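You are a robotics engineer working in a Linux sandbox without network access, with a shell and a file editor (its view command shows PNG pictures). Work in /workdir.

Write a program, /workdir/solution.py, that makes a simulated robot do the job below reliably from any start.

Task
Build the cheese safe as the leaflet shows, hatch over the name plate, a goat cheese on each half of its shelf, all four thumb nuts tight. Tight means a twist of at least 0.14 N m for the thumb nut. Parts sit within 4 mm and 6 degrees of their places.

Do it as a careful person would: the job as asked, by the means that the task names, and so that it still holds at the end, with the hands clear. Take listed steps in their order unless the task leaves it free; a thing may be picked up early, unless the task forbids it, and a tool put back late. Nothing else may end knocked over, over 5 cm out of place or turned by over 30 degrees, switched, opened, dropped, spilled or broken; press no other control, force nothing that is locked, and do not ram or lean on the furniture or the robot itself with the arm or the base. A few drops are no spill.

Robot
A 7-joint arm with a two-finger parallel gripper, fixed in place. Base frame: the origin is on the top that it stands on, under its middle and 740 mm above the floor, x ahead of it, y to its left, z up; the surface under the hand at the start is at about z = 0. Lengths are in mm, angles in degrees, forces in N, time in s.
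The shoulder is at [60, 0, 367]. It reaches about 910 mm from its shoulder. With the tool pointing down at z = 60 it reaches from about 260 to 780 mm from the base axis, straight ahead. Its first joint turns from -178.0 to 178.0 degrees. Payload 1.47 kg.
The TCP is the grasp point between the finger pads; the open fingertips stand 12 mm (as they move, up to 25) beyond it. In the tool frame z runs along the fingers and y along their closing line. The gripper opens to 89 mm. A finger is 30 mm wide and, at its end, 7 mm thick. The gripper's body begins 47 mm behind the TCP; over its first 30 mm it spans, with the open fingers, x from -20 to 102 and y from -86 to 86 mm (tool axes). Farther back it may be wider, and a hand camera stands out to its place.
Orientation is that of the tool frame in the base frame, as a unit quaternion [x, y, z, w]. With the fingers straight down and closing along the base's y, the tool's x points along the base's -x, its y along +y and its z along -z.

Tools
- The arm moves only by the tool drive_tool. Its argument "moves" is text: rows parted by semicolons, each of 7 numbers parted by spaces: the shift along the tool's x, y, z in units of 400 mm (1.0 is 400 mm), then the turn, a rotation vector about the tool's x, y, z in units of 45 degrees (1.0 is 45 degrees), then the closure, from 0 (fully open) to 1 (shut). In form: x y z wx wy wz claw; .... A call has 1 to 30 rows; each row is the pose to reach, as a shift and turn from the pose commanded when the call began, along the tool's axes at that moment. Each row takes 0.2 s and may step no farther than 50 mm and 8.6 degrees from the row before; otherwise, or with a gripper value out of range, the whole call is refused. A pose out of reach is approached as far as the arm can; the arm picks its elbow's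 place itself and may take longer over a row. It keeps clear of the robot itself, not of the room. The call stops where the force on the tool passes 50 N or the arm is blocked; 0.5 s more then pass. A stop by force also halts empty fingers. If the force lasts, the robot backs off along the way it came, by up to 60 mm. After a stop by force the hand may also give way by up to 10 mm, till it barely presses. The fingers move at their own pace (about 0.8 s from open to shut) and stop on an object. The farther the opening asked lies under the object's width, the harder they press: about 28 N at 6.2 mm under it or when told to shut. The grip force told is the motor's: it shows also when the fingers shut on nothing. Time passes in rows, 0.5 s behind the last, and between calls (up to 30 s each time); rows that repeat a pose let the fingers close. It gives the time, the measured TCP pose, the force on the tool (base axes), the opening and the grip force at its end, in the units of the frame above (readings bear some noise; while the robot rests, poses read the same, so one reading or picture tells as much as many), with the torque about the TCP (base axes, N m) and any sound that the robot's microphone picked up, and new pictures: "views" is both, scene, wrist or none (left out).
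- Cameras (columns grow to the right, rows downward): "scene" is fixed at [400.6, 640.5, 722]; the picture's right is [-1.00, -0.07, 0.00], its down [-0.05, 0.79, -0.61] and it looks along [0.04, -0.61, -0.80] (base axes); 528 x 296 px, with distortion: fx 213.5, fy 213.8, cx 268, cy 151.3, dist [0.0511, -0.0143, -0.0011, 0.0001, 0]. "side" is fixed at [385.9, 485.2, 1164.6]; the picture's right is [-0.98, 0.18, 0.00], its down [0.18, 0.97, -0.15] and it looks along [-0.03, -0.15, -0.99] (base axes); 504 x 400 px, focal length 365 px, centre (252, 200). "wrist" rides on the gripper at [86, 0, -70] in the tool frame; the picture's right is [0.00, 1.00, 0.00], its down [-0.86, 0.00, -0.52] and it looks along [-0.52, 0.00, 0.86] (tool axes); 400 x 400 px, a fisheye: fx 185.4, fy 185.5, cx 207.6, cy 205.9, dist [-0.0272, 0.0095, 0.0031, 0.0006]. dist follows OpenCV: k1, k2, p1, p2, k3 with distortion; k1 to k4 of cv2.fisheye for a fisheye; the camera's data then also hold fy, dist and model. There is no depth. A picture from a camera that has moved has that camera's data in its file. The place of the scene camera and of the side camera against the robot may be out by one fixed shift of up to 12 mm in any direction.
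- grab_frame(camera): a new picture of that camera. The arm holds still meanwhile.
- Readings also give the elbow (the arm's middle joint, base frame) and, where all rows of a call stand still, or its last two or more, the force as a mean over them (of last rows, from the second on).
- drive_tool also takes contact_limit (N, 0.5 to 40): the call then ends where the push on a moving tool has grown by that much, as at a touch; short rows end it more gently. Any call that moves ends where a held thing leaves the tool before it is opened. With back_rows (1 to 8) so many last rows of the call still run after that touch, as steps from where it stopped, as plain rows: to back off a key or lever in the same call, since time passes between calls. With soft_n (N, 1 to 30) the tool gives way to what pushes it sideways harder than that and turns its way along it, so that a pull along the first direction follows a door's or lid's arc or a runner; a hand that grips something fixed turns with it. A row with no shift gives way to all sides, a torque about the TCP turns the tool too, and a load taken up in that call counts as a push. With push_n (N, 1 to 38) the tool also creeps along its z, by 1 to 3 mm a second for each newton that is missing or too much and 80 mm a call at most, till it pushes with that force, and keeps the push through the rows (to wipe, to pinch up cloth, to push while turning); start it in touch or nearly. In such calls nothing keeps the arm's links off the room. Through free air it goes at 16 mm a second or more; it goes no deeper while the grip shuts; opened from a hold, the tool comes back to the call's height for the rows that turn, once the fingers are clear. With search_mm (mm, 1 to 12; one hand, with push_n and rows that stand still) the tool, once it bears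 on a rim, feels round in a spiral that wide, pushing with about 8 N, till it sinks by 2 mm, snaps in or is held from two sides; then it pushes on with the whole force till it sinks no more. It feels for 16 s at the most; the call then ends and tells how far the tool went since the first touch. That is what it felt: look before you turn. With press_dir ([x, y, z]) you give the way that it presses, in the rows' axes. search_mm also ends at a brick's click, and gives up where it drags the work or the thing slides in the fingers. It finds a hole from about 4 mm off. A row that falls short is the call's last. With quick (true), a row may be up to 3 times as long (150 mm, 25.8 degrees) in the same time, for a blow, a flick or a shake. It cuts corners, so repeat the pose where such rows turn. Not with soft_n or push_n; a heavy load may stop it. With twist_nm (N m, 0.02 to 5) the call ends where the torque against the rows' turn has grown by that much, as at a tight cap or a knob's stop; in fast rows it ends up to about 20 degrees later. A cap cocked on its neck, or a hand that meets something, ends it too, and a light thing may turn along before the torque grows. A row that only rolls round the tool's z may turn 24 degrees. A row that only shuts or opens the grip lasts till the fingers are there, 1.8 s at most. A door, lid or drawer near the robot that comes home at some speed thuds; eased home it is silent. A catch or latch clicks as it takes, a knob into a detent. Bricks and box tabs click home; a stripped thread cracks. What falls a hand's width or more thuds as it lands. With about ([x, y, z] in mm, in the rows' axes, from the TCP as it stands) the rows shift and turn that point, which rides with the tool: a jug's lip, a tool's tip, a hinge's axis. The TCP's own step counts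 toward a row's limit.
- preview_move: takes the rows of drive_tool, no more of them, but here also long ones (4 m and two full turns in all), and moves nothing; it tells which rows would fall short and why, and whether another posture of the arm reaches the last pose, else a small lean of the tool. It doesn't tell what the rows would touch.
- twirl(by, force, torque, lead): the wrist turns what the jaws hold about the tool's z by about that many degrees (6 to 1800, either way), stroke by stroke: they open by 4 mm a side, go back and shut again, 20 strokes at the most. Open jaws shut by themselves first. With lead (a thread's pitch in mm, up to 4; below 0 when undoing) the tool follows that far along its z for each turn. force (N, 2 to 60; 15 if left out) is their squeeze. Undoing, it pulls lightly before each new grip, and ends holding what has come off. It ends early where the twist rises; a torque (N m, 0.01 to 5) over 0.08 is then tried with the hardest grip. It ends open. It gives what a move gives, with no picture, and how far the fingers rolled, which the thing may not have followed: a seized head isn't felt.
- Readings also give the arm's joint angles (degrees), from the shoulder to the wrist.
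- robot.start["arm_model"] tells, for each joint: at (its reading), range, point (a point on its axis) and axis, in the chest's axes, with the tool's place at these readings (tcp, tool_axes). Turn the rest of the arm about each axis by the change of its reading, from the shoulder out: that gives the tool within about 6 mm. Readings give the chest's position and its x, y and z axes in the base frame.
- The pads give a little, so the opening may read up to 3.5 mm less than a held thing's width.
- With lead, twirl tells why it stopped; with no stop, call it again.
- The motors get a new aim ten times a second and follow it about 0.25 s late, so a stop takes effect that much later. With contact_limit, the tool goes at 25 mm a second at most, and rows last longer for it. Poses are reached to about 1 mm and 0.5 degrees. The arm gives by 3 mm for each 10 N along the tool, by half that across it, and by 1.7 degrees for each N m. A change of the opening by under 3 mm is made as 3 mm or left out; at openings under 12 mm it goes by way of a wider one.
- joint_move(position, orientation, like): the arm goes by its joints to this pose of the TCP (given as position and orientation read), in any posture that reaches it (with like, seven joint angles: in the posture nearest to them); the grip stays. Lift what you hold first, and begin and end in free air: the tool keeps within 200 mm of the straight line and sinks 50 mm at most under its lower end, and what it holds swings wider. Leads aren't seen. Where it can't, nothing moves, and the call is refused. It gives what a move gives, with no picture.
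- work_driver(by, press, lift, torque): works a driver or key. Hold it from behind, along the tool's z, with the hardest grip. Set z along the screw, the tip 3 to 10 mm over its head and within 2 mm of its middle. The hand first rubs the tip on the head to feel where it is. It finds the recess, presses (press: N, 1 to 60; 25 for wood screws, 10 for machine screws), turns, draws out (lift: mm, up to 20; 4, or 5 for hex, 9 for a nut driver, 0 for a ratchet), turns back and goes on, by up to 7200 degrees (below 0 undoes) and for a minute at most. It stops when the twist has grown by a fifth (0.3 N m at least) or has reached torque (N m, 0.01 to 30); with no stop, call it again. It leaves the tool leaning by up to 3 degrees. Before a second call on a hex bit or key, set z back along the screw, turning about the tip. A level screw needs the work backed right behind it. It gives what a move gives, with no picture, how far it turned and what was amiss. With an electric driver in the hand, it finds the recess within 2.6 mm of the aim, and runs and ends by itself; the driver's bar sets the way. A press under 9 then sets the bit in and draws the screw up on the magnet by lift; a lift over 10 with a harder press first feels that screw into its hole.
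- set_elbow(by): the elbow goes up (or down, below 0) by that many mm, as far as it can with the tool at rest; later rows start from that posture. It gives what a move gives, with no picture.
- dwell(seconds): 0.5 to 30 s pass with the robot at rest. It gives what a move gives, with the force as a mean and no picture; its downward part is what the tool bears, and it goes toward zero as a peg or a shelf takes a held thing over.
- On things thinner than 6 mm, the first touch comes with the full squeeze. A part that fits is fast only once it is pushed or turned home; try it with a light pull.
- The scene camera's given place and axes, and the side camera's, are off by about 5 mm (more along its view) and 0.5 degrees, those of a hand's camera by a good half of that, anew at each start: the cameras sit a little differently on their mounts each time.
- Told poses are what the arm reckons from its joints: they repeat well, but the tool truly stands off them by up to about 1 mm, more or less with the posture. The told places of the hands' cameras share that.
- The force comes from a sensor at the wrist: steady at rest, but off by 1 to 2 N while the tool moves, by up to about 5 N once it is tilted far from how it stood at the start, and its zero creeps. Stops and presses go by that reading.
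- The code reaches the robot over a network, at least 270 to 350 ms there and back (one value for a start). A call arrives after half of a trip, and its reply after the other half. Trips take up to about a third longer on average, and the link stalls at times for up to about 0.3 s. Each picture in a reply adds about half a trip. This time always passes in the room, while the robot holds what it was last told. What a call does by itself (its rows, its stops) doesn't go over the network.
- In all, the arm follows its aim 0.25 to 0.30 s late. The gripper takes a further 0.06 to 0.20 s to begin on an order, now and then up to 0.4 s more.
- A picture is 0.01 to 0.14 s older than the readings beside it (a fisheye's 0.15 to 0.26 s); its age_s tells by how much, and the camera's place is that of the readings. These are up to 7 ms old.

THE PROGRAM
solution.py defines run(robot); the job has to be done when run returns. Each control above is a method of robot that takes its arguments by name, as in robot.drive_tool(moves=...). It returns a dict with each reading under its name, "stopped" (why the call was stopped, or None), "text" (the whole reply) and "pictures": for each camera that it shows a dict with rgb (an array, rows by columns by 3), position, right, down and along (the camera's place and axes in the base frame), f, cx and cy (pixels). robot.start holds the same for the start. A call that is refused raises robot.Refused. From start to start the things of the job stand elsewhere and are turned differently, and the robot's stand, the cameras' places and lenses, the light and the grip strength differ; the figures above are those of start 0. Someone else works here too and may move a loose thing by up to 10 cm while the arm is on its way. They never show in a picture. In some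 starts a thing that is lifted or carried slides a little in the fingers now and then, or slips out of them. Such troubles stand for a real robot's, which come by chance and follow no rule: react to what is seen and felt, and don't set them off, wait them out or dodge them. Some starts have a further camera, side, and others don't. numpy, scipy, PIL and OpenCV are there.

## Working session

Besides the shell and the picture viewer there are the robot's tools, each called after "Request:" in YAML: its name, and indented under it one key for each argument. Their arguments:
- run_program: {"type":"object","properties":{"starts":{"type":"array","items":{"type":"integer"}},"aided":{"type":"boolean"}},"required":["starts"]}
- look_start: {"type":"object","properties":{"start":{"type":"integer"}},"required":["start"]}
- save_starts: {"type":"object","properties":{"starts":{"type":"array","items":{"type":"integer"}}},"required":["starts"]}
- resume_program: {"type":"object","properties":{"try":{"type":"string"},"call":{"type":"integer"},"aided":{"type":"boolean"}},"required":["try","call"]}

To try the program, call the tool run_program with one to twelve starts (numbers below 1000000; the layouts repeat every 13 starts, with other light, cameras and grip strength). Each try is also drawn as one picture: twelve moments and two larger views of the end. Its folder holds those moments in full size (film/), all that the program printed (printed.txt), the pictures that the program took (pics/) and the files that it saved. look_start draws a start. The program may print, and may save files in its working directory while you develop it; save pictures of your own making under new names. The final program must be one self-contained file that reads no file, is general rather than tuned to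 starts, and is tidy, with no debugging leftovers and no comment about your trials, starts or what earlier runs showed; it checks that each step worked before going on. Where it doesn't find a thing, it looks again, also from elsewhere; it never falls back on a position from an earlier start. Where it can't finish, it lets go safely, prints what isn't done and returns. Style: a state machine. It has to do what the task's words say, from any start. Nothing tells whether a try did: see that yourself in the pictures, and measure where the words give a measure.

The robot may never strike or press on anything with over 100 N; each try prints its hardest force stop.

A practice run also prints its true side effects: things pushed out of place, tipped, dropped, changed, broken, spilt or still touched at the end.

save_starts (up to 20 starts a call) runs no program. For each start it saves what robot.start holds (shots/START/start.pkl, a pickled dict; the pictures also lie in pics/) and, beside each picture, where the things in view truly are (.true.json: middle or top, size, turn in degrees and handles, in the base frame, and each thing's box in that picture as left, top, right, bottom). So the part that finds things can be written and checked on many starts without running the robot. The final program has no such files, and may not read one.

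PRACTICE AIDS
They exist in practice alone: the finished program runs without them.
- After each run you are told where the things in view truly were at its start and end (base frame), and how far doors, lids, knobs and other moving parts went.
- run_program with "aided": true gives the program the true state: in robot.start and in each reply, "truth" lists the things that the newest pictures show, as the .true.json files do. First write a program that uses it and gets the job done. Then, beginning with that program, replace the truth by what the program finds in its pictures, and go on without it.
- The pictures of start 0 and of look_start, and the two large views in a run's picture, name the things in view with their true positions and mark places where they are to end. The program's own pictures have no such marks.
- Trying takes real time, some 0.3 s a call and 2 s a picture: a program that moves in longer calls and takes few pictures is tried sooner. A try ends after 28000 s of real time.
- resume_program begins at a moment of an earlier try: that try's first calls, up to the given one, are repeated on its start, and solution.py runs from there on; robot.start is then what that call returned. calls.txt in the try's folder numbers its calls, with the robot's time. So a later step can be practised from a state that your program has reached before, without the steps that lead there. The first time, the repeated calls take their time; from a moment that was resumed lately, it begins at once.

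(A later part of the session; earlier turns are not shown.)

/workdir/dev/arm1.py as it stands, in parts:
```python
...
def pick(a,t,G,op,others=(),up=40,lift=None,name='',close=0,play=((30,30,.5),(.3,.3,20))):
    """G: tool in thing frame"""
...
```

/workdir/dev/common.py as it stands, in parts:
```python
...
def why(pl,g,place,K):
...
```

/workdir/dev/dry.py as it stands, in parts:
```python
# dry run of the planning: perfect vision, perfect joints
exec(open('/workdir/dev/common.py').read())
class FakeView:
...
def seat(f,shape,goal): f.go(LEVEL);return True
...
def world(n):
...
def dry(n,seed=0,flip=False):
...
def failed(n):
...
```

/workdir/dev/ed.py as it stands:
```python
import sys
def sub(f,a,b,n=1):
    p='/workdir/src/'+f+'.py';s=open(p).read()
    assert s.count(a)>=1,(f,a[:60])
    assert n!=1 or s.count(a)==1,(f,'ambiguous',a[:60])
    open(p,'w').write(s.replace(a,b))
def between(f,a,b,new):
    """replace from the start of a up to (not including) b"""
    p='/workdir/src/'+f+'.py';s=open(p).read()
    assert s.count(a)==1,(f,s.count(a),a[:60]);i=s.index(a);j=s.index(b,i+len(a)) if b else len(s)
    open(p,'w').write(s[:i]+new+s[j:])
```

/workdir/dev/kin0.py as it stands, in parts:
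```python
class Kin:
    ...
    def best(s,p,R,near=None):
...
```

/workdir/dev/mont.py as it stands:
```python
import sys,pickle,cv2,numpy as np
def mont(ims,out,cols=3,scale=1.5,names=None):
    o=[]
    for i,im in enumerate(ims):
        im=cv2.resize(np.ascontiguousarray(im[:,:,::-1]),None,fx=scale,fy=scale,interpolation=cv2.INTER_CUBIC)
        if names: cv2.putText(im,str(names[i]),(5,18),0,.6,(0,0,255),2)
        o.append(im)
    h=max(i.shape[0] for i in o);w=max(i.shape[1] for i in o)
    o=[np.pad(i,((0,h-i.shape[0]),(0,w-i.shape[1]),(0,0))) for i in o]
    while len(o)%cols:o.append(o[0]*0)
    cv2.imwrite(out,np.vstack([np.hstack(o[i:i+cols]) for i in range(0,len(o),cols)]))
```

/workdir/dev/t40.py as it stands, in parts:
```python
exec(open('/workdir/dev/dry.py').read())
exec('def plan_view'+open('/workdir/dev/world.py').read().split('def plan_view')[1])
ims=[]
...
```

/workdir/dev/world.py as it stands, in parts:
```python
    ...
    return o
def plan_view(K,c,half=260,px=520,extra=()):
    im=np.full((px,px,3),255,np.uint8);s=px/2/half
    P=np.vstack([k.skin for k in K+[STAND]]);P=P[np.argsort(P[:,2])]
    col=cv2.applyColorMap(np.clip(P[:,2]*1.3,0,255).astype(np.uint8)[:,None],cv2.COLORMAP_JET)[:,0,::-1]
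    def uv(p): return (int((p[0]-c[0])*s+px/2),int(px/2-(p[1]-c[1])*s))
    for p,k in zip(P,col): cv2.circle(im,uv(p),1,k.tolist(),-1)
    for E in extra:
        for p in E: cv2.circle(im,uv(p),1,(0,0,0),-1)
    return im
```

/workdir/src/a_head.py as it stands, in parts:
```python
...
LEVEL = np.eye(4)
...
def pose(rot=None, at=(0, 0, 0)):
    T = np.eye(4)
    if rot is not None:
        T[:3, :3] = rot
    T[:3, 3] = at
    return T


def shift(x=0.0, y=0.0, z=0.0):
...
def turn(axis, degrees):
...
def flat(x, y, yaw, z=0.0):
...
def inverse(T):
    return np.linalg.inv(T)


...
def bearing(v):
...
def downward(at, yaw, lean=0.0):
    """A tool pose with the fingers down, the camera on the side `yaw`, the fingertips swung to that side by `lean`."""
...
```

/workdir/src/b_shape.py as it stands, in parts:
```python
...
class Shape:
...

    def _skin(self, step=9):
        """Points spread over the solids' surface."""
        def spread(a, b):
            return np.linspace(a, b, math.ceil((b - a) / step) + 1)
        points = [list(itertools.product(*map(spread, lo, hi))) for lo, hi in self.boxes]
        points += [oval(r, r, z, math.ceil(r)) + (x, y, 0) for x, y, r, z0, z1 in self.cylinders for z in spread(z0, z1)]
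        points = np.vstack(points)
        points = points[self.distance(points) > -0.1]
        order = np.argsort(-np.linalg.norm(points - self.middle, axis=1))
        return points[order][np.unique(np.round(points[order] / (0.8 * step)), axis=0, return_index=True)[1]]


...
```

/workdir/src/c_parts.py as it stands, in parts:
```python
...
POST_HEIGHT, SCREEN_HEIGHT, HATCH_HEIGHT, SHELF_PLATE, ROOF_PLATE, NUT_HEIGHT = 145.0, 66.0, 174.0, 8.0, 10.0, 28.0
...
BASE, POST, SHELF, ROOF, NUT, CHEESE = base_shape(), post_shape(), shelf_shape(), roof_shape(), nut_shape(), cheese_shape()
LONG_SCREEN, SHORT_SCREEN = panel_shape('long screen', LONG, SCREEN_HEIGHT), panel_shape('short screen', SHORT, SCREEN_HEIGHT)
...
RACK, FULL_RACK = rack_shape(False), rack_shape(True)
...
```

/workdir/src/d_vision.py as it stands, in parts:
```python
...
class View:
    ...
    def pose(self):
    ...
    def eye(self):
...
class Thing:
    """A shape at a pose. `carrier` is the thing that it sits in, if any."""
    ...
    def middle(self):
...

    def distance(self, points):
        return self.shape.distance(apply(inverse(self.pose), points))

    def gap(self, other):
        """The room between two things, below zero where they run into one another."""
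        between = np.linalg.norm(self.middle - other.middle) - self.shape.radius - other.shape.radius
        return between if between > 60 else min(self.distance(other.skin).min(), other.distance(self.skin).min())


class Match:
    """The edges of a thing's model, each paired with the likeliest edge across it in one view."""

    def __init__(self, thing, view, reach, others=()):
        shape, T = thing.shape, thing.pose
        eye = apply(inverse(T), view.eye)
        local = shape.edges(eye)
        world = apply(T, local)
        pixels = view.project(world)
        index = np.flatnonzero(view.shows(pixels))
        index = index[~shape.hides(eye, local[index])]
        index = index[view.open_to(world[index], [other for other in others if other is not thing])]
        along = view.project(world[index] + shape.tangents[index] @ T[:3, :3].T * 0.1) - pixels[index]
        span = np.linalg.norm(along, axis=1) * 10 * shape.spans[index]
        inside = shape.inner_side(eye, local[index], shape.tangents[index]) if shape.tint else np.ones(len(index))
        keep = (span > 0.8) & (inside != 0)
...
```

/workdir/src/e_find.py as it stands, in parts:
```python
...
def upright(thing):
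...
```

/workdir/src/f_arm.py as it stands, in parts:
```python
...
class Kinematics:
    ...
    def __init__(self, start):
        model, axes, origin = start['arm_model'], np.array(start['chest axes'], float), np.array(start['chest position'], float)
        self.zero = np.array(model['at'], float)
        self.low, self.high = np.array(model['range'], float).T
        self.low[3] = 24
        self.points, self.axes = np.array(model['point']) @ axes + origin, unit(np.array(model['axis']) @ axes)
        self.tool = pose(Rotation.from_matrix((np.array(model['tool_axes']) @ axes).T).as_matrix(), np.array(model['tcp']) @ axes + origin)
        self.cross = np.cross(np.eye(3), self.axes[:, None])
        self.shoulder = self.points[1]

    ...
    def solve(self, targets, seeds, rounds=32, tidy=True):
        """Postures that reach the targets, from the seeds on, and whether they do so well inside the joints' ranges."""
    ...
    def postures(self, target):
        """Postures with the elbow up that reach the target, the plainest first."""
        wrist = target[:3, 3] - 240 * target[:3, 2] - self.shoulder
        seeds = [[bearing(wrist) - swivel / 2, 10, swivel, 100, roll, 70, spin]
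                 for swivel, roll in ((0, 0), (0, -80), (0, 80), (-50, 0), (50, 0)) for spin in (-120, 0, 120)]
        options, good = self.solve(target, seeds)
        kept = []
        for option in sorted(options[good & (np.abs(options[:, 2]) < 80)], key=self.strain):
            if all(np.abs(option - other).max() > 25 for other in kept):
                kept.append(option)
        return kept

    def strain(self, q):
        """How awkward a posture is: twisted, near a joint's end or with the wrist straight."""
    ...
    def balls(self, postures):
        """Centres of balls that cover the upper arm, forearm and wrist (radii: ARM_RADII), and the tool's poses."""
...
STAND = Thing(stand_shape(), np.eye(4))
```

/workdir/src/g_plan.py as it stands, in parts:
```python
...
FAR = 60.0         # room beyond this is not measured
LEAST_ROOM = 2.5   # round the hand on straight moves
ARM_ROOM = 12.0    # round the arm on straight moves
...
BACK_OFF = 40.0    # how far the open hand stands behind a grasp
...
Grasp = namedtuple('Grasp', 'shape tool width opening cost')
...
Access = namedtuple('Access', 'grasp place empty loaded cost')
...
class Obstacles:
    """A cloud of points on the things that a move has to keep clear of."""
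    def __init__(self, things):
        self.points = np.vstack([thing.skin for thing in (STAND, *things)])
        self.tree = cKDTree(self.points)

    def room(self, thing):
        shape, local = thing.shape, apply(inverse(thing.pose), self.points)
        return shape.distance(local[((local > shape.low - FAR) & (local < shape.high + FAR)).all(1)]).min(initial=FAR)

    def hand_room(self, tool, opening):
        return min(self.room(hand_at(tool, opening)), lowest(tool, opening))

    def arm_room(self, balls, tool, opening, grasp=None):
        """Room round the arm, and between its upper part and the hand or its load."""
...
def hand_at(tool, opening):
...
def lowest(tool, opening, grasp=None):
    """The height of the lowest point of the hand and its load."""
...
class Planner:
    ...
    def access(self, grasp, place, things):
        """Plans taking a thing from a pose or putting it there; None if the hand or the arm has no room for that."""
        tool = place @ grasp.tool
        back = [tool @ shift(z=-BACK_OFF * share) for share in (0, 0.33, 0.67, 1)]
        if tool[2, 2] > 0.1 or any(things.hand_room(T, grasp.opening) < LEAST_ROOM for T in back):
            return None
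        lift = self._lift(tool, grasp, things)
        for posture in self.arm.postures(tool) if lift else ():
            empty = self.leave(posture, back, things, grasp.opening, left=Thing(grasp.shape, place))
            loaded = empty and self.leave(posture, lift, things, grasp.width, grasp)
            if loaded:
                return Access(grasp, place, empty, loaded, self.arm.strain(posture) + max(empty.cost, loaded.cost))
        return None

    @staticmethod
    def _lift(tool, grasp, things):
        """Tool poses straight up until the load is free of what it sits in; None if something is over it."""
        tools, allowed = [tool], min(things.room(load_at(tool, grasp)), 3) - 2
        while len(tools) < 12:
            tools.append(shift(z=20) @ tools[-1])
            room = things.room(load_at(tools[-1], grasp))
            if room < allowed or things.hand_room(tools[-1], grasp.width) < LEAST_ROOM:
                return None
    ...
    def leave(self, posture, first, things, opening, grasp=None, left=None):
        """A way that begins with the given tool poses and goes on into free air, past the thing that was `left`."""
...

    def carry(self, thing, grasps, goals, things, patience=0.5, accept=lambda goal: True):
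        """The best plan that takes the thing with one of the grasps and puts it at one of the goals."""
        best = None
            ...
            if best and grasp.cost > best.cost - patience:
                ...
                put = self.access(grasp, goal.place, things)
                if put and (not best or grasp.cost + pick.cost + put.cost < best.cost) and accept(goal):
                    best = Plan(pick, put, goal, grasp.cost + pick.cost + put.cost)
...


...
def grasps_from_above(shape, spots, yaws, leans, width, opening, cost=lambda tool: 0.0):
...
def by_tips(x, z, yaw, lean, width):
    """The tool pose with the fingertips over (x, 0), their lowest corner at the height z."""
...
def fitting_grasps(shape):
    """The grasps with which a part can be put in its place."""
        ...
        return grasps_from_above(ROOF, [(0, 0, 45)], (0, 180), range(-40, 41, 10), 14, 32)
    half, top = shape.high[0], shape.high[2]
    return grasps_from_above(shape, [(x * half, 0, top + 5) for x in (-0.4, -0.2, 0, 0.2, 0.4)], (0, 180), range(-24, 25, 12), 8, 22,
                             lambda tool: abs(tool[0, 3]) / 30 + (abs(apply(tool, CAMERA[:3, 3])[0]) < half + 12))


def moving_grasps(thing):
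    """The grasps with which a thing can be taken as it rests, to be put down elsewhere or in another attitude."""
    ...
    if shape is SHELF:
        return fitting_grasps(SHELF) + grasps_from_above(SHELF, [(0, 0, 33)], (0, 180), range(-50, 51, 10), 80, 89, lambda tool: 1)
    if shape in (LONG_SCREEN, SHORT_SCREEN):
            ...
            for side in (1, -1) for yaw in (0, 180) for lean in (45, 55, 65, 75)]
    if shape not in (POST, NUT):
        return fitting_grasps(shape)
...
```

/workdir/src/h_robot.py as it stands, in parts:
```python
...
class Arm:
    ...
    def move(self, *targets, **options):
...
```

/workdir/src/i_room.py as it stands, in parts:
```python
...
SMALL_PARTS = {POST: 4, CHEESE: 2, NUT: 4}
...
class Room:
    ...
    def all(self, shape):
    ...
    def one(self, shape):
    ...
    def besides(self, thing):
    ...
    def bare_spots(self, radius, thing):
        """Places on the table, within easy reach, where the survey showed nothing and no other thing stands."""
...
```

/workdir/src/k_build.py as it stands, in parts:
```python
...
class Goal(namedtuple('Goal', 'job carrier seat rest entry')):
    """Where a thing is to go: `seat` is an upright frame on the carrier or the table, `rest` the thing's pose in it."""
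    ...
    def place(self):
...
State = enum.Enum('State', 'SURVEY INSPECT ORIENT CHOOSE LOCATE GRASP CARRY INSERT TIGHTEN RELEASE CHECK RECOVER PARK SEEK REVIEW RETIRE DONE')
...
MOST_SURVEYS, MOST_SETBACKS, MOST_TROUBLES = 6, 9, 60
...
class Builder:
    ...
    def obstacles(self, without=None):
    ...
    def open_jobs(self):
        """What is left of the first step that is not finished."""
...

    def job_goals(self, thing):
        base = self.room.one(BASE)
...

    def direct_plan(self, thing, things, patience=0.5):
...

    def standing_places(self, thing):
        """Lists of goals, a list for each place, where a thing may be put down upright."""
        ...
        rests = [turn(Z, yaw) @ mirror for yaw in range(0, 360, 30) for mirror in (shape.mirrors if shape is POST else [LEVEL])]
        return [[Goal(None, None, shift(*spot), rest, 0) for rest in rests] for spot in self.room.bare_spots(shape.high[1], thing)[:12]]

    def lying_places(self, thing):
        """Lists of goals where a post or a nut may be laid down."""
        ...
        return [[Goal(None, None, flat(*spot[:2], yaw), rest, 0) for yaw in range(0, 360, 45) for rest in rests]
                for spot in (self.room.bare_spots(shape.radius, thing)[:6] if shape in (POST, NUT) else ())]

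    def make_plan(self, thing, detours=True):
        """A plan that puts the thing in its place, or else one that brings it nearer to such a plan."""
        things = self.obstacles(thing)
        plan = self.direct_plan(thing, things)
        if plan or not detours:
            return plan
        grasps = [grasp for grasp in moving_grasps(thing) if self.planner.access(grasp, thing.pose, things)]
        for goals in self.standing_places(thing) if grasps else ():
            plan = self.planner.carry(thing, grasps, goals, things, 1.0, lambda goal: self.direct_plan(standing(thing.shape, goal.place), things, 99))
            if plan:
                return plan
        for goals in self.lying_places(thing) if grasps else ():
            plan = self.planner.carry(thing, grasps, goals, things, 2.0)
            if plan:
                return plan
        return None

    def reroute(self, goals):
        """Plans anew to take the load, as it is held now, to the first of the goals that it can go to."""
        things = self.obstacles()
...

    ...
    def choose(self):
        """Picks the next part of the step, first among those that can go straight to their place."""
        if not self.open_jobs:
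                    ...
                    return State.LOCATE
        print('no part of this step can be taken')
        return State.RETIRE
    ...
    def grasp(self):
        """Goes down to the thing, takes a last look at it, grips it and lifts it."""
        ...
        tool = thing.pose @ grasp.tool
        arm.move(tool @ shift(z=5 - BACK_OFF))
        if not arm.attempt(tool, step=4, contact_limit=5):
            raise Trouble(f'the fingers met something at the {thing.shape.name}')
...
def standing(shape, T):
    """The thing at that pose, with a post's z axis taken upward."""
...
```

View /workdir/v/a.png

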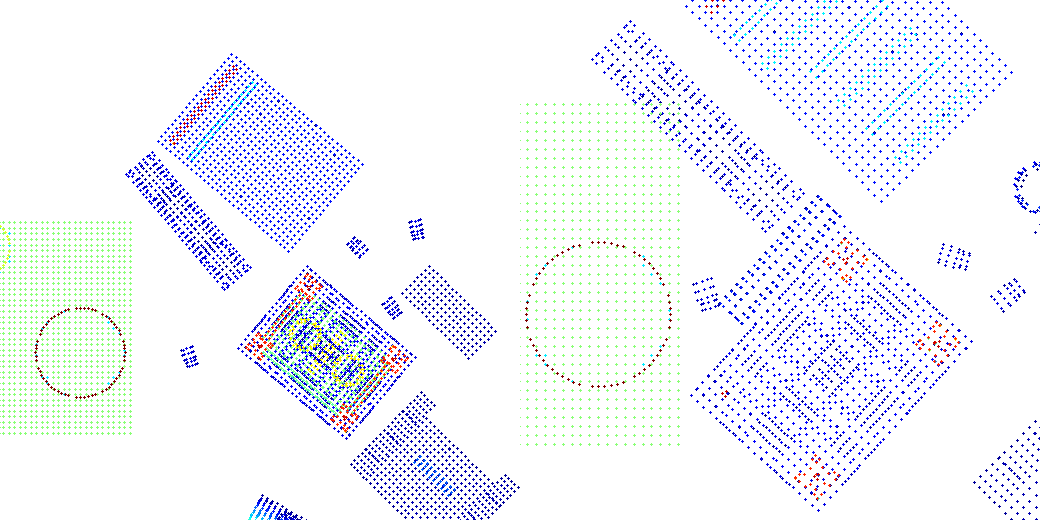

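```bash
cd /workdir; cat > /tmp/e.py <<'E'
exec(open('/workdir/dev/ed.py').read())
between('b_shape','    def distance(self, points):','    def _skin','''    def distance(self, points):
        """Signed distance from the points to the solids."""
        return self.clearance(np.reshape(points, (-1, 3)).T).reshape(np.shape(points)[:-1])

    def clearance(self, columns):
        """The same for points given as columns."""
        def joined(a, b):
            return np.sqrt(np.maximum(a, 0) ** 2 + np.maximum(b, 0) ** 2) + np.minimum(np.maximum(a, b), 0)
        x, y, z = np.abs(columns[:, None] - self.centres) - self.halves
        return joined(joined(x, y) - self.rounding, z).min(0)

    def finish(self):
        c = self.cylinders
        cores = np.concatenate([self.boxes, c[:, [[0, 1, 3], [0, 1, 4]]]]).astype(np.float32)
        self.centres, self.halves = cores.mean(1).T[..., None], np.diff(cores, axis=1).T / 2
        self.halves = self.halves.transpose(0, 2, 1)
        self.rounding = np.r_[np.zeros(len(self.boxes)), c[:, 2]].astype(np.float32)[:, None]
        self.low = np.vstack([self.boxes[:, 0], np.c_[c[:, :2] - c[:, 2:3], c[:, 3]]]).min(0)
        self.high = np.vstack([self.boxes[:, 1], np.c_[c[:, :2] + c[:, 2:3], c[:, 4]]]).max(0)
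        self.middle, self.radius = (self.low + self.high) / 2, np.linalg.norm(self.high - self.low) / 2
        self.skin = self._skin()
        return self

''')
sub('b_shape',"""        self.centres, self.halves = cores.mean(1).T[..., None], np.diff(cores, axis=1).T / 2
        self.halves = self.halves.transpose(0, 2, 1)
""","""        self.centres, self.halves = cores.mean(1).T[..., None], (cores[:, 1] - cores[:, 0]).T[..., None] / 2
""")
sub('a_head',"""    return np.linalg.inv(T)
""","""    return pose(T[:3, :3].T, -T[:3, 3] @ T[:3, :3])
""")
sub('a_head',"""    T = np.eye(4)
    if rot""","""    T = LEVEL.copy()
    if rot""")
between('g_plan','        self.points = np.vstack([thing.skin for thing in (STAND','    def hand_room','''        points = np.vstack([thing.skin for thing in (STAND, *things)])
        self.tree, self.columns = cKDTree(points), np.ascontiguousarray(points.T, np.float32)
        self.accesses = {}

    def room(self, thing):
        shape, back = thing.shape, inverse(thing.pose).astype(np.float32)
        local = back[:3, :3] @ self.columns + back[:3, 3:]
        x, y, z = np.abs(local - shape.middle[:, None].astype(np.float32)) < (shape.high - shape.middle + FAR)[:, None].astype(np.float32)
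        return float(shape.clearance(local.compress(x & y & z, 1)).min(initial=FAR))

''')
sub('g_plan','''room for that."""
        tool = place @ grasp.tool
''','''room for that."""
        key = (grasp.opening, grasp.tool.tobytes(), place.tobytes())
        if key not in things.accesses:
            things.accesses[key] = self._access(grasp, place, things)
        return things.accesses[key]

    def _access(self, grasp, place, things):
        tool = place @ grasp.tool
''')
E
python /tmp/e.py; grep -n "inverse(" src/*.py | grep -i "stiff\|A\b" | head; cat > dev/t41.py <<'E'
exec(open('/workdir/dev/dry.py').read())
b=failed(6);t=[k for k in b.room.all(LONG_SCREEN) if k.carrier.shape is RACK][0];K=b.room.besides(t);O=Obstacles(K);pl=b.planner
for i in (0,4,8,9):
    g=moving_grasps(t)[50+i];tool=t.pose@g.tool
    for q in pl.arm.postures(tool):
        T=[tool@shift(z=-d) for d in (0,13,27,40)];T+=[shift(z=20*i)@T[-1] for i in range(1,8)]
        P,good=pl.arm.solve(np.array(T),np.tile(q,(len(T),1)),25,False)
        print(i,q.round(),good*1,[round(O.hand_room(x,g.opening)) for x in T],[round(O.arm_room(B_,x,g.opening)) for x,B_ in zip(T,pl.arm.balls(P)[0])],[round(hand_at(x,g.opening).distance(t.skin).min()) for x in T[3:]])
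t0=time.time()
for i in range(1000): O.hand_room(tool,20)
print(time.time()-t0)
E
python dev/t41.py
```

```text
src/a_head.py:74:    v = untwist(inverse(A) @ B)
src/a_head.py:79:    return A @ twist(untwist(inverse(A) @ B) * share)
src/d_vision.py:21:        self.tool = self.told @ inverse(CAMERA)
src/d_vision.py:223:        to_camera, local = inverse(self.view.pose) @ T, apply(seat, self.local)
src/d_vision.py:251:            A, b = info.copy(), -info @ untwist(inverse(prior) @ thing.pose)
src/j_seat.py:25:    lead = np.sign(apply(inverse(feeler.held), CAMERA[:3, 3])[0])
0 [ 55.  74.   0.  45.   4. 106.   5.] [1 1 0 0 0 0 0 0 0 0 0] [5, 8, 12, 12, 12, 12, 12, 12, 17, 26, 38] [57, 50, 9, -50, -12, -5, 5, 12, 19, 21, 18] [12, 25, 41, 59, 78, 98, 118, 137]
0 [ 39.  81.  42.  43. -31. 110.  19.] [1 1 0 0 0 0 0 0 0 0 0] [5, 8, 12, 12, 12, 12, 12, 12, 17, 26, 38] [46, 41, 40, 10, 5, -8, -4, 49, 18, 1, 62] [12, 25, 41, 59, 78, 98, 118, 137]
0 [ 71.  81. -42.  43.  39. 112.  -9.] [1 1 0 0 0 0 0 0 0 0 0] [5, 8, 12, 12, 12, 12, 12, 12, 17, 26, 38] [46, 41, 40, -47, -3, 25, 1, -10, -13, -13, -12] [12, 25, 41, 59, 78, 98, 118, 137]
4 [  46.   76.   24.   45.  -15.  107. -167.] [1 1 0 0 0 0 0 0 0 0 0] [5, 8, 12, 12, 12, 12, 12, 12, 17, 26, 38] [54, 47, 8, 3, 11, 2, -9, 11, 50, 57, 33] [12, 25, 41, 59, 78, 98, 118, 137]
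4 [  37.   84.   52.   43.  -40.  113. -158.] [1 1 0 0 0 0 0 0 0 0 0] [5, 8, 12, 12, 12, 12, 12, 12, 17, 26, 38] [41, 37, 40, -11, -12, -2, 16, 42, 51, 34, 38] [12, 25, 41, 59, 78, 98, 118, 137]
4 [ 75.  87. -61.  41.  56. 118. 167.] [1 0 0 0 0 0 0 0 0 0 0] [5, 8, 12, 12, 12, 12, 12, 12, 17, 26, 38] [36, 33, 22, 44, 32, 24, -127, -65, -88, -49, -46] [12, 25, 41, 59, 78, 98, 118, 137]
8 [ 63.  49.   7. 163.  17. -76.   5.] [1 1 1 1 1 0 0 0 0 0 0] [5, 8, 12, 12, 12, 12, 12, 12, 17, 26, 38] [14, 5, -5, -14, -14, -14, -14, -14, -8, 5, 17] [12, 25, 41, 59, 78, 98, 118, 137]
8 [109.  57. -33. 164.   5. -70.  45.] [1 1 1 1 1 0 0 0 0 0 0] [5, 8, 12, 12, 12, 12, 12, 12, 17, 26, 38] [0, -3, -6, -14, -13, -12, -7, -2, -11, 1, 22] [12, 25, 41, 59, 78, 98, 118, 137]
8 [ 35.  57.  31. 161.  20. -83. -19.] [1 1 1 1 1 1 0 0 0 0 0] [5, 8, 12, 12, 12, 12, 12, 12, 17, 26, 38] [15, 6, -3, -12, -12, -12, -13, -14, -4, 22, 40] [12, 25, 41, 59, 78, 98, 118, 137]
8 [  29.   20.   30.  158. -161.   43.  165.] [1 1 1 0 0 0 0 0 0 0 0] [5, 8, 12, 12, 12, 12, 12, 12, 17, 26, 38] [45, 52, 53, 45, 45, 46, 50, 59, 69, 83, 91] [12, 25, 41, 59, 78, 98, 118, 137]
8 [ 103.   22.  -32.  156. -167.   36. -166.] [1 1 0 0 0 0 0 0 0 0 0] [5, 8, 12, 12, 12, 12, 12, 12, 17, 26, 38] [45, 51, 53, 45, 45, 46, 50, 59, 69, 75, 79] [12, 25, 41, 59, 78, 98, 118, 137]
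9 [116.  71. -31. 162.  19. -80.  55.] [1 1 1 1 1 1 0 0 0 0 0] [6, 7, 4, 4, 14, 13, 13, 14, 18, 25, 35] [-27, -30, -34, -38, -41, -40, -35, -48, -44, -6, -12] [12, 22, 37, 55, 75, 94, 114, 134]
9 [ 109.   27.  -31.  161. -160.   53. -162.] [1 1 1 1 0 0 0 0 0 0 0] [6, 7, 4, 4, 14, 13, 13, 14, 18, 25, 35] [19, 25, 25, 16, 16, 16, 16, 17, 24, 35, 49] [12, 22, 37, 55, 75, 94, 114, 134]
9 [  30.   26.   30.  163. -165.   63.  167.] [1 1 0 0 0 0 0 0 0 0 0] [6, 7, 4, 4, 14, 13, 13, 14, 18, 25, 35] [19, 25, 25, 16, 16, 16, 16, 17, 24, 35, 49] [12, 22, 37, 55, 75, 94, 114, 134]
0.20220065116882324
```

```bash
cd /workdir; cat > /tmp/e.py <<'E'
exec(open('/workdir/dev/ed.py').read())
sub('a_head',"    return pose(T[:3, :3].T, -T[:3, 3] @ T[:3, :3])\n","    return np.linalg.inv(T)\n")
between('g_plan','    def _access(self, grasp, place, things):','    @staticmethod','''    def _access(self, grasp, place, things):
        tool, thing = place @ grasp.tool, Thing(grasp.shape, place)
        if tool[2, 2] > 0.1 or things.hand_room(tool, grasp.opening) < LEAST_ROOM:
            return None
        backs = [[shift(*direction * BACK_OFF * i / 3) @ tool for i in range(4)]
                 for direction in (-tool[:3, 2], Z)[:1 + (tool[2, 2] > -0.95)]]
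        backs = [back for back in backs if all(things.hand_room(T, grasp.opening) > LEAST_ROOM
                                               and hand_at(T, grasp.opening).distance(thing.skin).min() > 1.5 for T in back)]
        lift = backs and self._lift(tool, grasp, things)
        for posture in self.arm.postures(tool)[:4] if lift else ():
            loaded = self.leave(posture, lift, things, grasp.width, grasp)
            for back in backs if loaded else ():
                empty = self.leave(posture, back, things, grasp.opening, left=thing)
                if empty:
                    return Access(grasp, place, empty, loaded, self.arm.strain(posture) + max(empty.cost, loaded.cost))
        return None

''')
between('g_plan',"        half, top = shape.high[0], shape.high[2]\n        return fitting_grasps(shape) + [","    if shape not in (POST, NUT):",'''        half, top = shape.high[0], shape.high[2]
        return fitting_grasps(shape) + [
            Grasp(shape, downward((side * (half + out), 0, top - 4), yaw, side * lean * (1 if yaw else -1)), 8, 20, abs(lean - 42) / 20)
            for side in (1, -1) for yaw in (0, 180) for lean, out in ((30, 5), (37, -1), (45, -4), (55, -4), (65, -4))]
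''')
sub('k_build',"        arm.move(tool @ shift(z=5 - BACK_OFF))\n","        arm.move(shift(*0.9 * (pick.empty.tools[3] - pick.empty.tools[0])[:3, 3]) @ tool)\n")
between('k_build','    def job_goals','    def standing_places','''    def direct_plan(self, thing, things, jobs, patience=0.5):
        """A plan that takes the thing to the place of one of the jobs."""
        goals = [Goal(job, self.room.one(BASE), job.seat, mirror, job.entry) for job in jobs if job.shape is thing.shape
                 for mirror in thing.shape.mirrors if mirror[2, 2] > 0]
        return self.planner.carry(thing, fitting_grasps(thing.shape), goals, things, patience) if upright(thing) else None

    def loose_parts(self, shapes):
        built = [job.part for step in self.steps for job in step]
        return [thing for thing in self.room.things if thing.shape in shapes and thing not in built and self.setbacks[thing] < MOST_SETBACKS]

    def shut_in(self, thing):
        """Whether a part could no longer be taken once the safe is built up to the step that wants it."""
        base, coming = self.room.one(BASE), []
        for step in self.steps:
            coming += [Thing(job.shape, base.pose @ job.seat) for job in step if not job.part]
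            if step[0].shape is thing.shape:
                break
        things = Obstacles(self.room.besides(thing) + coming)
        return base.gap(thing) < 120 and not any(self.planner.access(grasp, thing.pose, things) for grasp in moving_grasps(thing))

''')
sub('k_build',"self.room.bare_spots(shape.high[1], thing)[:12]]","self.room.bare_spots(shape.high[1], thing)[:8]]")
sub('k_build',"self.room.bare_spots(shape.radius, thing)[:6]","self.room.bare_spots(shape.radius, thing)[:4]")
between('k_build','    def make_plan','    def reroute','''    def make_plan(self, thing, detours=True):
        """A plan that puts the thing in its place, or else one that brings it nearer to such a plan."""
        things = self.obstacles(thing)
        plan = self.direct_plan(thing, things, self.open_jobs)
        if plan or not detours:
            return plan
        grasps = [grasp for grasp in moving_grasps(thing) if self.planner.access(grasp, thing.pose, things)]
        jobs = [job for step in self.steps for job in step if not job.part]
        for goals in self.standing_places(thing) if grasps else ():
            plan = self.planner.carry(thing, grasps, goals, things, 1.0)
            if plan and self.direct_plan(standing(thing.shape, plan.goal.place), things, jobs, 99):
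                return plan
        for goals in self.lying_places(thing) if grasps else ():
            plan = self.planner.carry(thing, grasps, goals, things, 2.0)
            if plan:
                return plan
        return None

''')
sub('g_plan',", patience=0.5, accept=lambda goal: True):",", patience):")
sub('g_plan',"put.cost < best.cost) and accept(goal):","put.cost < best.cost):")
between('k_build','        """Picks the next part of the step','        print(\'no part of this step','''        """Picks the next part: one that the safe would shut in, else one that can go straight to its place, else any of the step."""
        if not self.open_jobs:
            return State.REVIEW
        parts = sorted(self.loose_parts([job.shape for job in self.open_jobs]),
                       key=lambda thing: (self.setbacks[thing] // 3, np.linalg.norm(thing.middle - self.arm.tool[:3, 3])))
        for things, detours in ((filter(self.shut_in, self.loose_parts(SMALL_PARTS)), True), (parts, False), (parts, True)):
            for self.thing in things:
                if self.make_plan(self.thing, detours):
                    return State.LOCATE
''')
E
python /tmp/e.py; export OMP_NUM_THREADS=1 OPENBLAS_NUM_THREADS=1
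timeout 560 python dev/dry.py 1 2,0,1 3 4 5 12 0 > /tmp/a.txt 2>&1 & timeout 560 python dev/dry.py 6 7 8 9 10 11 > /tmp/b.txt 2>&1; wait; cat /tmp/a.txt /tmp/b.txt | cut -c1-400
```

```text
no part of this step can be taken
1 cpu 18 post1.6 >post3.8 post1.7 >post3.4 post3.0 LEFT ['back left post']
no part of this step can be taken
2 cpu 50 post1.9 post1.1 post1.1 post1.7 shor4.7 shor5.0 long8.1 shel2.5 chee1.7 chee1.8 shor0.3 shor0.5 >long1.8 long0.8 roof0.0 >nut4.2 >nut5.9 nut0.3 >nut4.1 >nut3.7 >nut3.6 >nut3.6 >nut3.6 >nut3.6 >nut3.6 >nut3.6 >nut3.6 >nut4.8 nut0.2 >nut4.8 nut0.6 LEFT ['back left nut']
no part of this step can be taken
3 cpu 206 post1.1 post1.5 post3.5 >post3.9 >post3.5 >post3.8 >post3.8 >post3.8 >post3.8 >post3.8 >post3.8 >post3.8 LEFT ['front right post']
no part of this step can be taken
4 cpu 19 post7.3 post1.4 post2.3 post6.2 shor4.2 shor4.4 long8.3 LEFT ['shelf']
5 cpu 52 post5.0 post4.3 post2.6 >post4.2 post1.1 shor4.4 shor6.8 long7.2 shel1.8 chee2.5 chee2.2 shor0.6 shor1.6 >long1.3 long1.0 roof0.0 >nut4.3 >nut5.8 nut0.3 >nut4.3 nut0.3 >nut5.1 nut0.3 >nut3.9 nut1.6 hatc1.8 LEFT []
12 cpu 54 post2.4 post1.1 post1.1 >post2.7 post1.7 shor4.6 shor4.9 long7.4 shel2.4 chee3.3 chee2.5 shor0.2 shor0.4 >long1.8 long0.8 roof0.4 >nut4.2 >nut3.9 nut0.3 >nut3.9 nut0.1 >nut5.0 >nut6.6 nut0.7 >nut4.6 nut0.2 hatc1.8 LEFT []
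0 cpu 45 post5.3 post3.8 post1.1 post7.6 shor4.9 shor5.0 long9.7 shel6.4 chee3.9 chee2.2 shor0.4 shor0.8 >long1.3 long1.3 roof0.0 >nut5.6 nut3.0 >nut4.0 nut0.1 >nut4.8 nut0.3 >nut5.3 nut0.8 hatc3.3 LEFT []
6 cpu 60 post1.1 post1.6 >post4.8 post1.1 >post1.6 post1.5 shor4.4 shor4.7 long6.7 shel2.7 chee2.1 chee1.7 shor0.2 shor0.2 >long1.5 long0.6 roof0.2 >nut5.0 nut0.3 >nut6.0 nut0.5 >nut3.7 nut0.6 >nut10.3 nut0.7 hatc1.8 LEFT []
no part of this step can be taken
7 cpu 69 post1.4 post3.5 >post2.0 post1.2 >post2.5 post1.6 shor4.4 shor4.9 long8.1 >shel4.6 shel2.7 chee2.5 chee2.4 shor0.2 shor0.4 >long1.3 long0.7 roof0.0 >nut4.3 >nut6.0 nut0.3 >nut3.6 >nut3.7 >nut3.6 >nut3.6 >nut3.6 >nut3.6 >nut3.6 >nut3.6 >nut3.6 >nut5.1 nut0.3 >nut4.6 nut0.7 LEFT ['back left nut']
no part of this step can be taken
8 cpu 19 post1.1 post1.2 post1.3 post3.2 shor4.7 shor7.3 LEFT ['lower back screen']
no part of this step can be taken
9 cpu 22 post2.7 post2.0 post3.8 post2.5 shor4.1 shor4.2 long8.5 LEFT ['shelf']
no part of this step can be taken
10 cpu 18 post1.1 post1.1 post1.3 post2.4 shor4.5 shor5.1 long9.2 LEFT ['shelf']
11 cpu 51 post2.6 post1.1 post1.2 post2.4 shor4.3 shor5.4 long7.6 >shel3.7 shel2.0 chee1.9 chee1.7 shor0.3 shor0.4 >long1.3 long0.7 roof0.0 >nut4.8 nut0.0 >nut4.5 >nut4.3 nut0.4 >nut4.2 nut0.3 >nut4.2 nut1.9 hatc1.9 LEFT []
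```

```bash
cd /workdir; python - <<'E'
p='dev/common.py';s=open(p).read();s=s[:s.index('def why')]+'''def why(pl,g,place,K,O=None):
    O=O or Obstacles(K);tool=place@g.tool;th=Thing(g.shape,place)
    if tool[2,2]>.1: return 'up'
    def blame(T,op):
        if lowest(T,op)<LEAST_ROOM: return 'table'
        return min(K+[STAND],key=lambda k:hand_at(T,op).distance(k.skin).min()).shape.name[:5]
    if O.hand_room(tool,g.opening)<LEAST_ROOM: return blame(tool,g.opening)
    if hand_at(tool,g.opening).distance(th.skin).min()<1.5: return 'self'
    backs=[[shift(*d*BACK_OFF*i/3)@tool for i in range(4)] for d in (-tool[:3,2],Z)]
    backs=[b for b in backs if all(O.hand_room(T,g.opening)>LEAST_ROOM and hand_at(T,g.opening).distance(th.skin).min()>1.5 for T in b)]
    if not backs: return 'back'
    lift=pl._lift(tool,g,O)
    if not lift: return 'lift'
    P=pl.arm.postures(tool)
    if not P: return 'ik'
    o='arm'
    for q in P:
        if O.arm_room(pl.arm.balls(q)[0][0],tool,g.opening)<ARM_ROOM: continue
        if not pl.leave(q,lift,O,g.width,g): o='loaded';continue
        if not any(pl.leave(q,b,O,g.opening,left=th) for b in backs): o='empty';continue
        return 'ok'
    return o
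def plan_view'''+open('dev/world.py').read().split('def plan_view')[1];open(p,'w').write(s)
E
cat > dev/t42.py <<'E'
exec(open('/workdir/dev/dry.py').read())
ims=[]
for n in (4,9,10):
    b=failed(n);t=b.room.one(SHELF);K=b.room.besides(t);O=Obstacles(K);G=moving_grasps(t);print(n,t.middle.round(),round(bearing(t.pose[:3,0])))
    for i in (22,33,66,77): print('  ',[why(b.planner,g,t.pose,K,O) for g in G[i:i+11]])
    ims.append(plan_view(b.room.things,(450,100) if n!=9 else (300,-350),480))
b=failed(8);t=[k for k in b.room.all(LONG_SCREEN)][0];K=b.room.besides(t);O=Obstacles(K);G=fitting_grasps(LONG_SCREEN);base=b.room.one(BASE)
for i in range(0,50,5): print(G[i].tool[:3,3].round(),[why(b.planner,g,t.pose,K,O) for g in G[i:i+5]],*[[why(b.planner,g,base.pose@b.open_jobs[0].seat@m,K,O) for g in G[i:i+5]] for m in LONG_SCREEN.mirrors])
ims.append(plan_view(b.room.things,(350,100),480))
mont(ims,'v/a.png',2,1)
E
python dev/t42.py | tr -d "',"
```

```text
4 [799. 373.  16.] -174
   [table roof ik ik ik ik ik ik ik ik ik]
   [table ik ik ik ik ik ik ik ik ik ik]
   [table board ik ik ik ik ik ik ik ik ik]
   [table ik ik ik ik ik ik ik ik ik arm]
9 [ 492. -710.   17.] 108
   [table roof ik ik ik ik ik ik ik ik ik]
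   [table ik ik ik ik ik ik ik ik ik ik]
   [table arm ik ik ik ik ik ik ik ik ik]
   [table ik ik ik ik ik ik ik ik arm arm]
10 [799. 396.  16.] -175
   [table ik ik ik ik ik ik ik ik ik ik]
   [table ik ik ik ik ik ik ik ik ik ik]
   [table ik ik ik ik ik ik ik ik ik ik]
   [table ik ik ik ik ik ik ik ik ik ik]
[-31.   0.  71.] [ok ok ok ok ok] [base post post base base] [base post post base base]
[-31.   0.  71.] [ok ok ok loaded ok] [base base post base base] [base base post base loaded]
[-16.   0.  71.] [ok ok ok ok ok] [base base post base base] [post base base base base]
[-16.   0.  71.] [ok ok ok ok ok] [post base post base post] [post base post base post]
[ 0.  0. 71.] [ok ok ok ok ok] [post post base base post] [post post base base post]
[ 0.  0. 71.] [ok ok ok ok ok] [post post base base post] [post post base base post]
[16.  0. 71.] [ok ok ok ok ok] [post base post base post] [post base post base post]
[16.  0. 71.] [ok ok ok ok ok] [post base base base base] [base base post base base]
[31.  0. 71.] [ok ok ok ok ok] [base base post base loaded] [base base post base base]
[31.  0. 71.] [ok ok ok ok ok] [base post post base base] [base post post base base]
```

View /workdir/v/a.png

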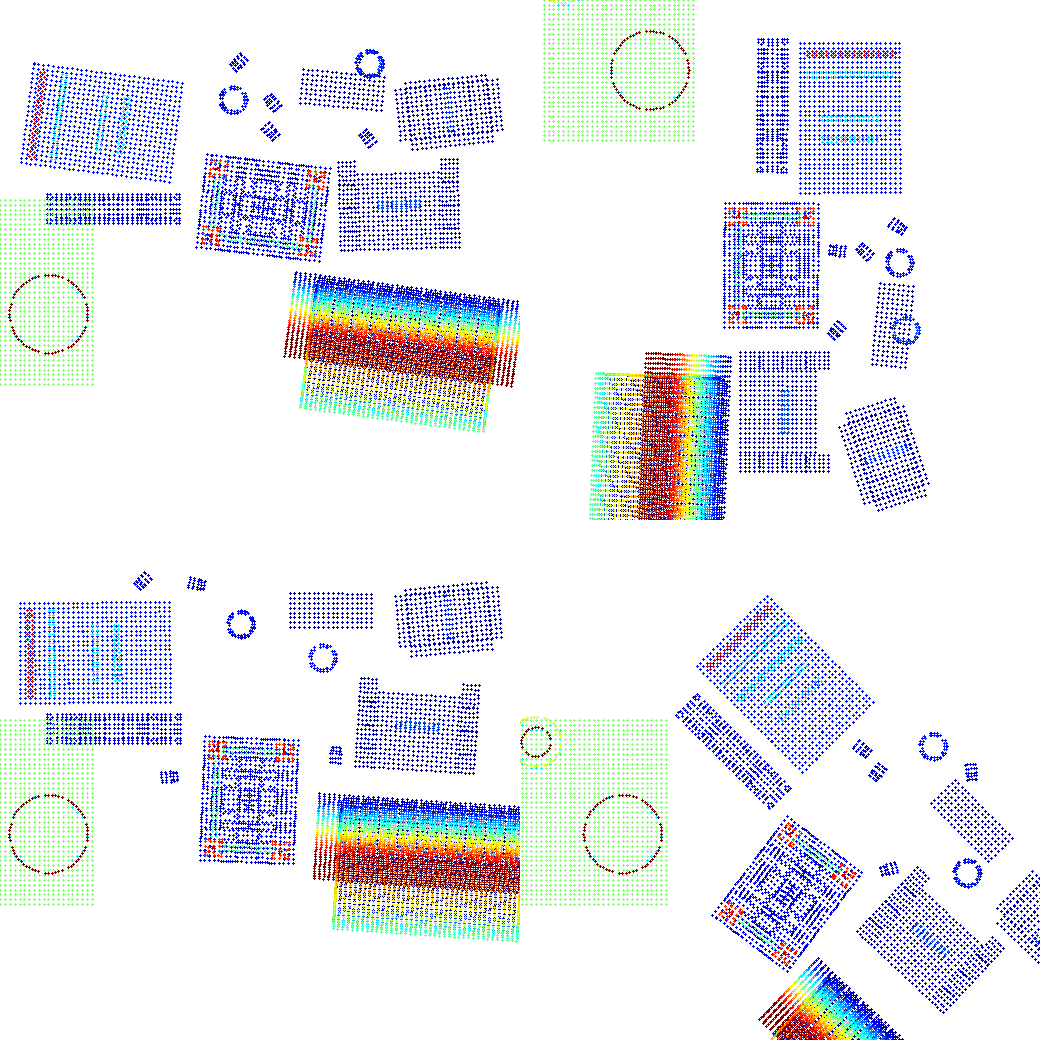

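```bash
cd /workdir; cat > dev/t43.py <<'E'
exec(open('/workdir/dev/dry.py').read())
b=failed(10);kin=b.arm.kinematics;print(kin.low,kin.high)
for lean in range(0,61,10):
    q=kin.postures(downward((660,0,40),0,lean))[0]
    for r in range(600,900,2):
        q2,ok=kin.solve(downward((60+r,0,40),0,lean),q,20,False)
        if not ok[0]: break
        q=q2[0]
    print(lean,r-2,q.round())
for n in (4,9,10):
    b=failed(n);t=b.room.one(SHELF);K=b.room.besides(t);O=Obstacles(K)
    for roll in (10,15,20,25,30):
        o=[]
        for pitch in (0,10,20,30,40):
            best=''
            for y,yaw,sp,sr in itertools.product((-34,34),(90,-90),(1,-1),(1,-1)):
                T=shift(0,y,24)@turn(Y,sr*roll)@downward((0,0,0),yaw,sp*pitch)@shift(z=-24)
                P=kin.postures(t.pose@T)
                if P: best=max(best,'%02d/%d'%(max(O.arm_room(kin.balls(q)[0][0],t.pose@T,26) for q in P),P[0][3]))
            o.append(best or '-')
        print(n,roll,o)
E
python dev/t43.py
```

```text
[-175. -116. -175.   24. -175.  -95. -175.] [175. 118. 175. 181. 175. 178. 175.]
0 718 [ 0. 82.  0. 31. -0. 66.  0.]
10 756 [ 0. 82.  0. 34. -0. 53.  0.]
20 790 [ 0. 84.  0. 34. -0. 41.  0.]
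30 818 [ 0. 88.  0. 32. -0. 30.  0.]
40 836 [ 0. 92. -0. 32. -0. 16.  0.]
50 844 [ 0. 96. -0. 31.  0.  3. -0.]
60 840 [  0. 100.  -0.  32.   0. -11.  -0.]
4 10 ['-', '-', '-', '-', '-']
4 15 ['-', '-', '-', '-', '-']
4 20 ['-', '-', '-', '-', '-']
4 25 ['-', '36/38', '42/42', '40/39', '14/30']
4 30 ['34/41', '21/50', '20/50', '22/47', '22/39']
9 10 ['-', '-', '-', '-', '-']
9 15 ['-', '-', '-', '-', '-']
9 20 ['-', '-', '-', '-', '-']
9 25 ['-', '-', '-', '-', '-']
9 30 ['32/38', '36/43', '41/40', '30/30', '-']
10 10 ['-', '-', '-', '-', '-']
10 15 ['-', '-', '-', '-', '-']
10 20 ['-', '-', '-', '-', '-']
10 25 ['-', '-', '34/32', '32/31', '-']
10 30 ['-', '41/42', '44/46', '41/42', '33/34']
```

```bash
cd /workdir; cat > /tmp/e.py <<'E'
exec(open('/workdir/dev/ed.py').read())
sub('g_plan',"fitting_grasps(SHELF) + grasps_from_above(SHELF, [(0, 0, 33)], (0, 180), range(-50, 51, 10), 80, 89, lambda tool: 1)",
"""fitting_grasps(SHELF) + [Grasp(SHELF, flat(0, 0, yaw) @ by_tips(-lean / 12, SHELF_PLATE + 2.5, 0, lean, 80), 80, 89, 1 + abs(lean) / 15)
                                        for yaw in (0, 180) for lean in range(-44, 45, 4)]""")
E
python /tmp/e.py; cat > dev/t44.py <<'E'
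exec(open('/workdir/dev/dry.py').read())
for n in (4,9,10):
    b=failed(n);t=b.room.one(SHELF);K=b.room.besides(t);O=Obstacles(K);G=moving_grasps(t)[66:]
    print(n,[why(b.planner,g,t.pose,K,O) for i,g in enumerate(G) if i%23<5 or i%23>17])
b=failed(8);t=[k for k in b.room.all(LONG_SCREEN)][0];K=b.room.besides(t);O=Obstacles(K);G=fitting_grasps(LONG_SCREEN);base=b.room.one(BASE);pl=b.planner
for g,m in ((G[9],LONG_SCREEN.mirrors[1]),(G[44],LEVEL)):
    tool=base.pose@b.open_jobs[0].seat@m@g.tool;print(tool[:3].round(2).tolist())
    T=[shift(z=20*i)@tool for i in range(13)]
    for q in pl.arm.postures(tool):
        P,good=pl.arm.solve(np.array(T),np.tile(q,(len(T),1)),25,False)
        print(q.round(),P[8].round(),good*1,[round(O.hand_room(x,8)) for x in T],[round(O.arm_room(B_,x,8,g)) for x,B_ in zip(T,pl.arm.balls(P)[0])])
E
python dev/t44.py | tr -d "',"
```

```text
4 [table board ok ik ik ik ik ik ik ik table ik ik ik ik ik ik ok arm arm]
9 [table arm arm ik ik ik ik ik ik ik table ik ik ik ik ik ik ok arm arm]
10 [table board ik ik ik ik ik ik ik ik table ik ik ik ik ik ik ik ik ok]
[[0.55 0.8 0.25 333.11] [0.73 -0.6 0.32 -48.19] [0.41 0.0 -0.91 95.85]]
[ -14.    1.   -1.  165.   79.   23. -144.] [-26. -40.  -0. 166.  30.  53. -97.] [1 1 1 1 1 1 1 1 1 1 1 1 1] [3 19 19 19 20 24 36 48 60 60 60 60 60] [35 52 64 71 59 44 30 15 3 -5 -12 -16 -20]
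[ -53.    1.   38.  165.   78.   22. -143.] [ -55.  -44.   28.  164.   49.   65. -112.] [1 1 1 1 1 1 1 1 1 1 1 1 1] [3 19 19 19 20 24 36 48 60 60 60 60 60] [35 52 69 54 31 12 -2 -13 -22 -29 -32 -34 -36]
[[0.55 0.8 0.25 333.11] [0.73 -0.6 0.32 -48.19] [0.41 0.0 -0.91 95.85]]
[ -14.    1.   -1.  165.   79.   23. -144.] [-26. -40.  -0. 166.  30.  53. -97.] [1 1 1 1 1 1 1 1 1 1 1 1 1] [3 19 19 19 20 24 36 48 60 60 60 60 60] [35 52 64 71 59 44 30 15 3 -5 -12 -16 -20]
[ -53.    1.   38.  165.   78.   22. -143.] [ -55.  -44.   28.  164.   49.   65. -112.] [1 1 1 1 1 1 1 1 1 1 1 1 1] [3 19 19 19 20 24 36 48 60 60 60 60 60] [35 52 69 54 31 12 -2 -13 -22 -29 -32 -34 -36]
```

```bash
cd /workdir; cat > /tmp/e.py <<'E'
exec(open('/workdir/dev/ed.py').read())
sub('f_arm',"""                 for swivel, roll in ((0, 0), (0, -80), (0, 80), (-50, 0), (50, 0)) for spin in (-120, 0, 120)]""",
"""                 for swivel in (0, -50, 50) for roll in (0, -80, 80) for spin in (-120, 0, 120)]""")
sub('g_plan',"self.arm.postures(tool)[:4]","self.arm.postures(tool)[:6]")
sub('f_arm',"self.low[3] = 24","self.low[3] = 21  # the elbow is straight at 23")
sub('k_build',"return base.gap(thing) < 120 and not any(","return not any(")
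sub('k_build',"self.loose_parts(SMALL_PARTS)","self.loose_parts([SHELF, ROOF, *SMALL_PARTS])")
E
python /tmp/e.py; python dev/t44.py | tr -d "'," | head -8; cat > dev/t45.py <<'E'
exec(open('/workdir/dev/dry.py').read())
ims=[]
for n,sh in ((2,NUT),(7,NUT),(3,POST)):
    b=failed(n);t=[k for k in b.room.all(sh) if not k.carrier][0];K=b.room.besides(t);O=Obstacles(K);pl=b.planner
    print(n,t.middle.round(),t.pose[:3,2].round(2),[j.name for j in b.open_jobs],[s[:2] for s in b.room.bare_spots(sh.high[1],t)[:8]])
    G=[g for g in moving_grasps(t) if pl.access(g,t.pose,O)];print(len(G))
    for goals in b.standing_places(t)[:2]:
        print(Counter(why(pl,g,goal.place,K,O) for g in G for goal in goals))
        print([why(pl,g,standing(sh,goals[0].place).pose,K,O) for g in fitting_grasps(sh)])
    print([why(pl,g,b.room.one(BASE).pose@b.open_jobs[0].seat,K,O) for g in fitting_grasps(sh)])
    ims.append(plan_view(b.room.things,(350,100),480,extra=[b.room.bare_spots(sh.high[1],t)[:8]]))
mont(ims,'v/a.png',3,1)
E
python dev/t45.py | tr -d "'," | sed 's/array//g'
```

```text
4 [table board ok ik ik ik ik ik ik ik table ik ik ik ik ik ik ok arm arm]
9 [table arm ok ik ik ik ik ik ik ik table ik ik ik ik ik ik ok arm arm]
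10 [table board ik ik ik ik ik ik ik ik table ik ik ik ik ik ik ik ik ok]
[[0.55 0.8 0.25 333.11] [0.73 -0.6 0.32 -48.19] [0.41 0.0 -0.91 95.85]]
[ -14.    1.   -1.  165.   79.   23. -144.] [-26. -40.  -0. 166.  30.  53. -97.] [1 1 1 1 1 1 1 1 1 1 1 1 1] [3 19 19 19 20 24 36 48 60 60 60 60 60] [35 52 64 71 59 44 30 15 3 -5 -12 -16 -20]
[ -53.    1.   38.  165.   78.   22. -143.] [ -55.  -44.   28.  164.   49.   65. -112.] [1 1 1 1 1 1 1 1 1 1 1 1 1] [3 19 19 19 20 24 36 48 60 60 60 60 60] [35 52 69 54 31 12 -2 -13 -22 -29 -32 -34 -36]
[  33.    2.  -47.  165.   79.   24. -144.] [-10. -42. -17. 167.  16.  48. -87.] [1 1 1 1 1 1 1 1 1 1 1 1 1] [3 19 19 19 20 24 36 48 60 60 60 60 60] [35 52 57 67 80 71 60 52 47 42 39 37 35]
[[0.55 0.8 0.25 333.11] [0.73 -0.6 0.32 -48.19] [0.41 0.0 -0.91 95.85]]
2 [ 660. -140.   10.] [1. 0. 0.] [back left nut] [([ 640. -140.]) ([ 700. -140.]) ([520. 160.]) ([ 80. 440.]) ([120. 480.]) ([ 40. 400.]) ([ 160. -260.]) ([-20. 380.])]
26
Counter({table: 264 up: 48})
[ok ok ok ok ok ok ok ok ok ok ok ok]
Counter({table: 264 up: 48})
[ok ok ok ok ok ok ok ok ok ok ok ok]
[ok ik ok ok ok ok ok ok ok ok ok ok]
7 [ 720. -180.   10.] [1. 0. 0.] [back left nut] [([ 680. -160.]) ([ 720. -200.]) ([540. 120.]) ([160. 440.]) ([ 220. -240.]) ([ 180. -280.]) ([100. 420.]) ([580. 160.])]
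22
Counter({table: 168 up: 96})
[ok ok ok ok ok ok ok ok ok ok ok ok]
Counter({table: 168 up: 96})
[ok ok ok ok ok ok ok ok ok ok ok ok]
[ok ik ok ok ok ok ok ok ok ok ok ok]
3 [-20. 360.  15.] [1. 0. 0.] [front right post] [([-20. 440.]) ([-60. 400.]) ([  0. 380.]) ([ 20. 480.]) ([-80. 340.]) ([ 60. 520.]) ([100. 560.]) ([-20. 320.])]
94
Counter({up: 768 table: 624 ok: 320 arm: 290 ik: 156 hatch: 56 loaded: 16 empty: 14 back: 8 rack: 4})
[ok ok ok ok ok ok ok ok ok ok ok ok ok ok ok ok ok ok ok ok ok ok ok ok ok ok ok ok]
Counter({up: 768 table: 624 arm: 446 ok: 289 ik: 96 stand: 24 empty: 9})
[ok ok ok ok ok ok ok ok ok ok ok ok ok ok ok ok ok ok ok ok ok ok ok ok ok ok ok ok]
[base base ik ik ik stand stand loaded loaded ik ik arm arm stand stand stand stand stand stand loaded loaded stand ik ik ik ik loaded loaded]
```

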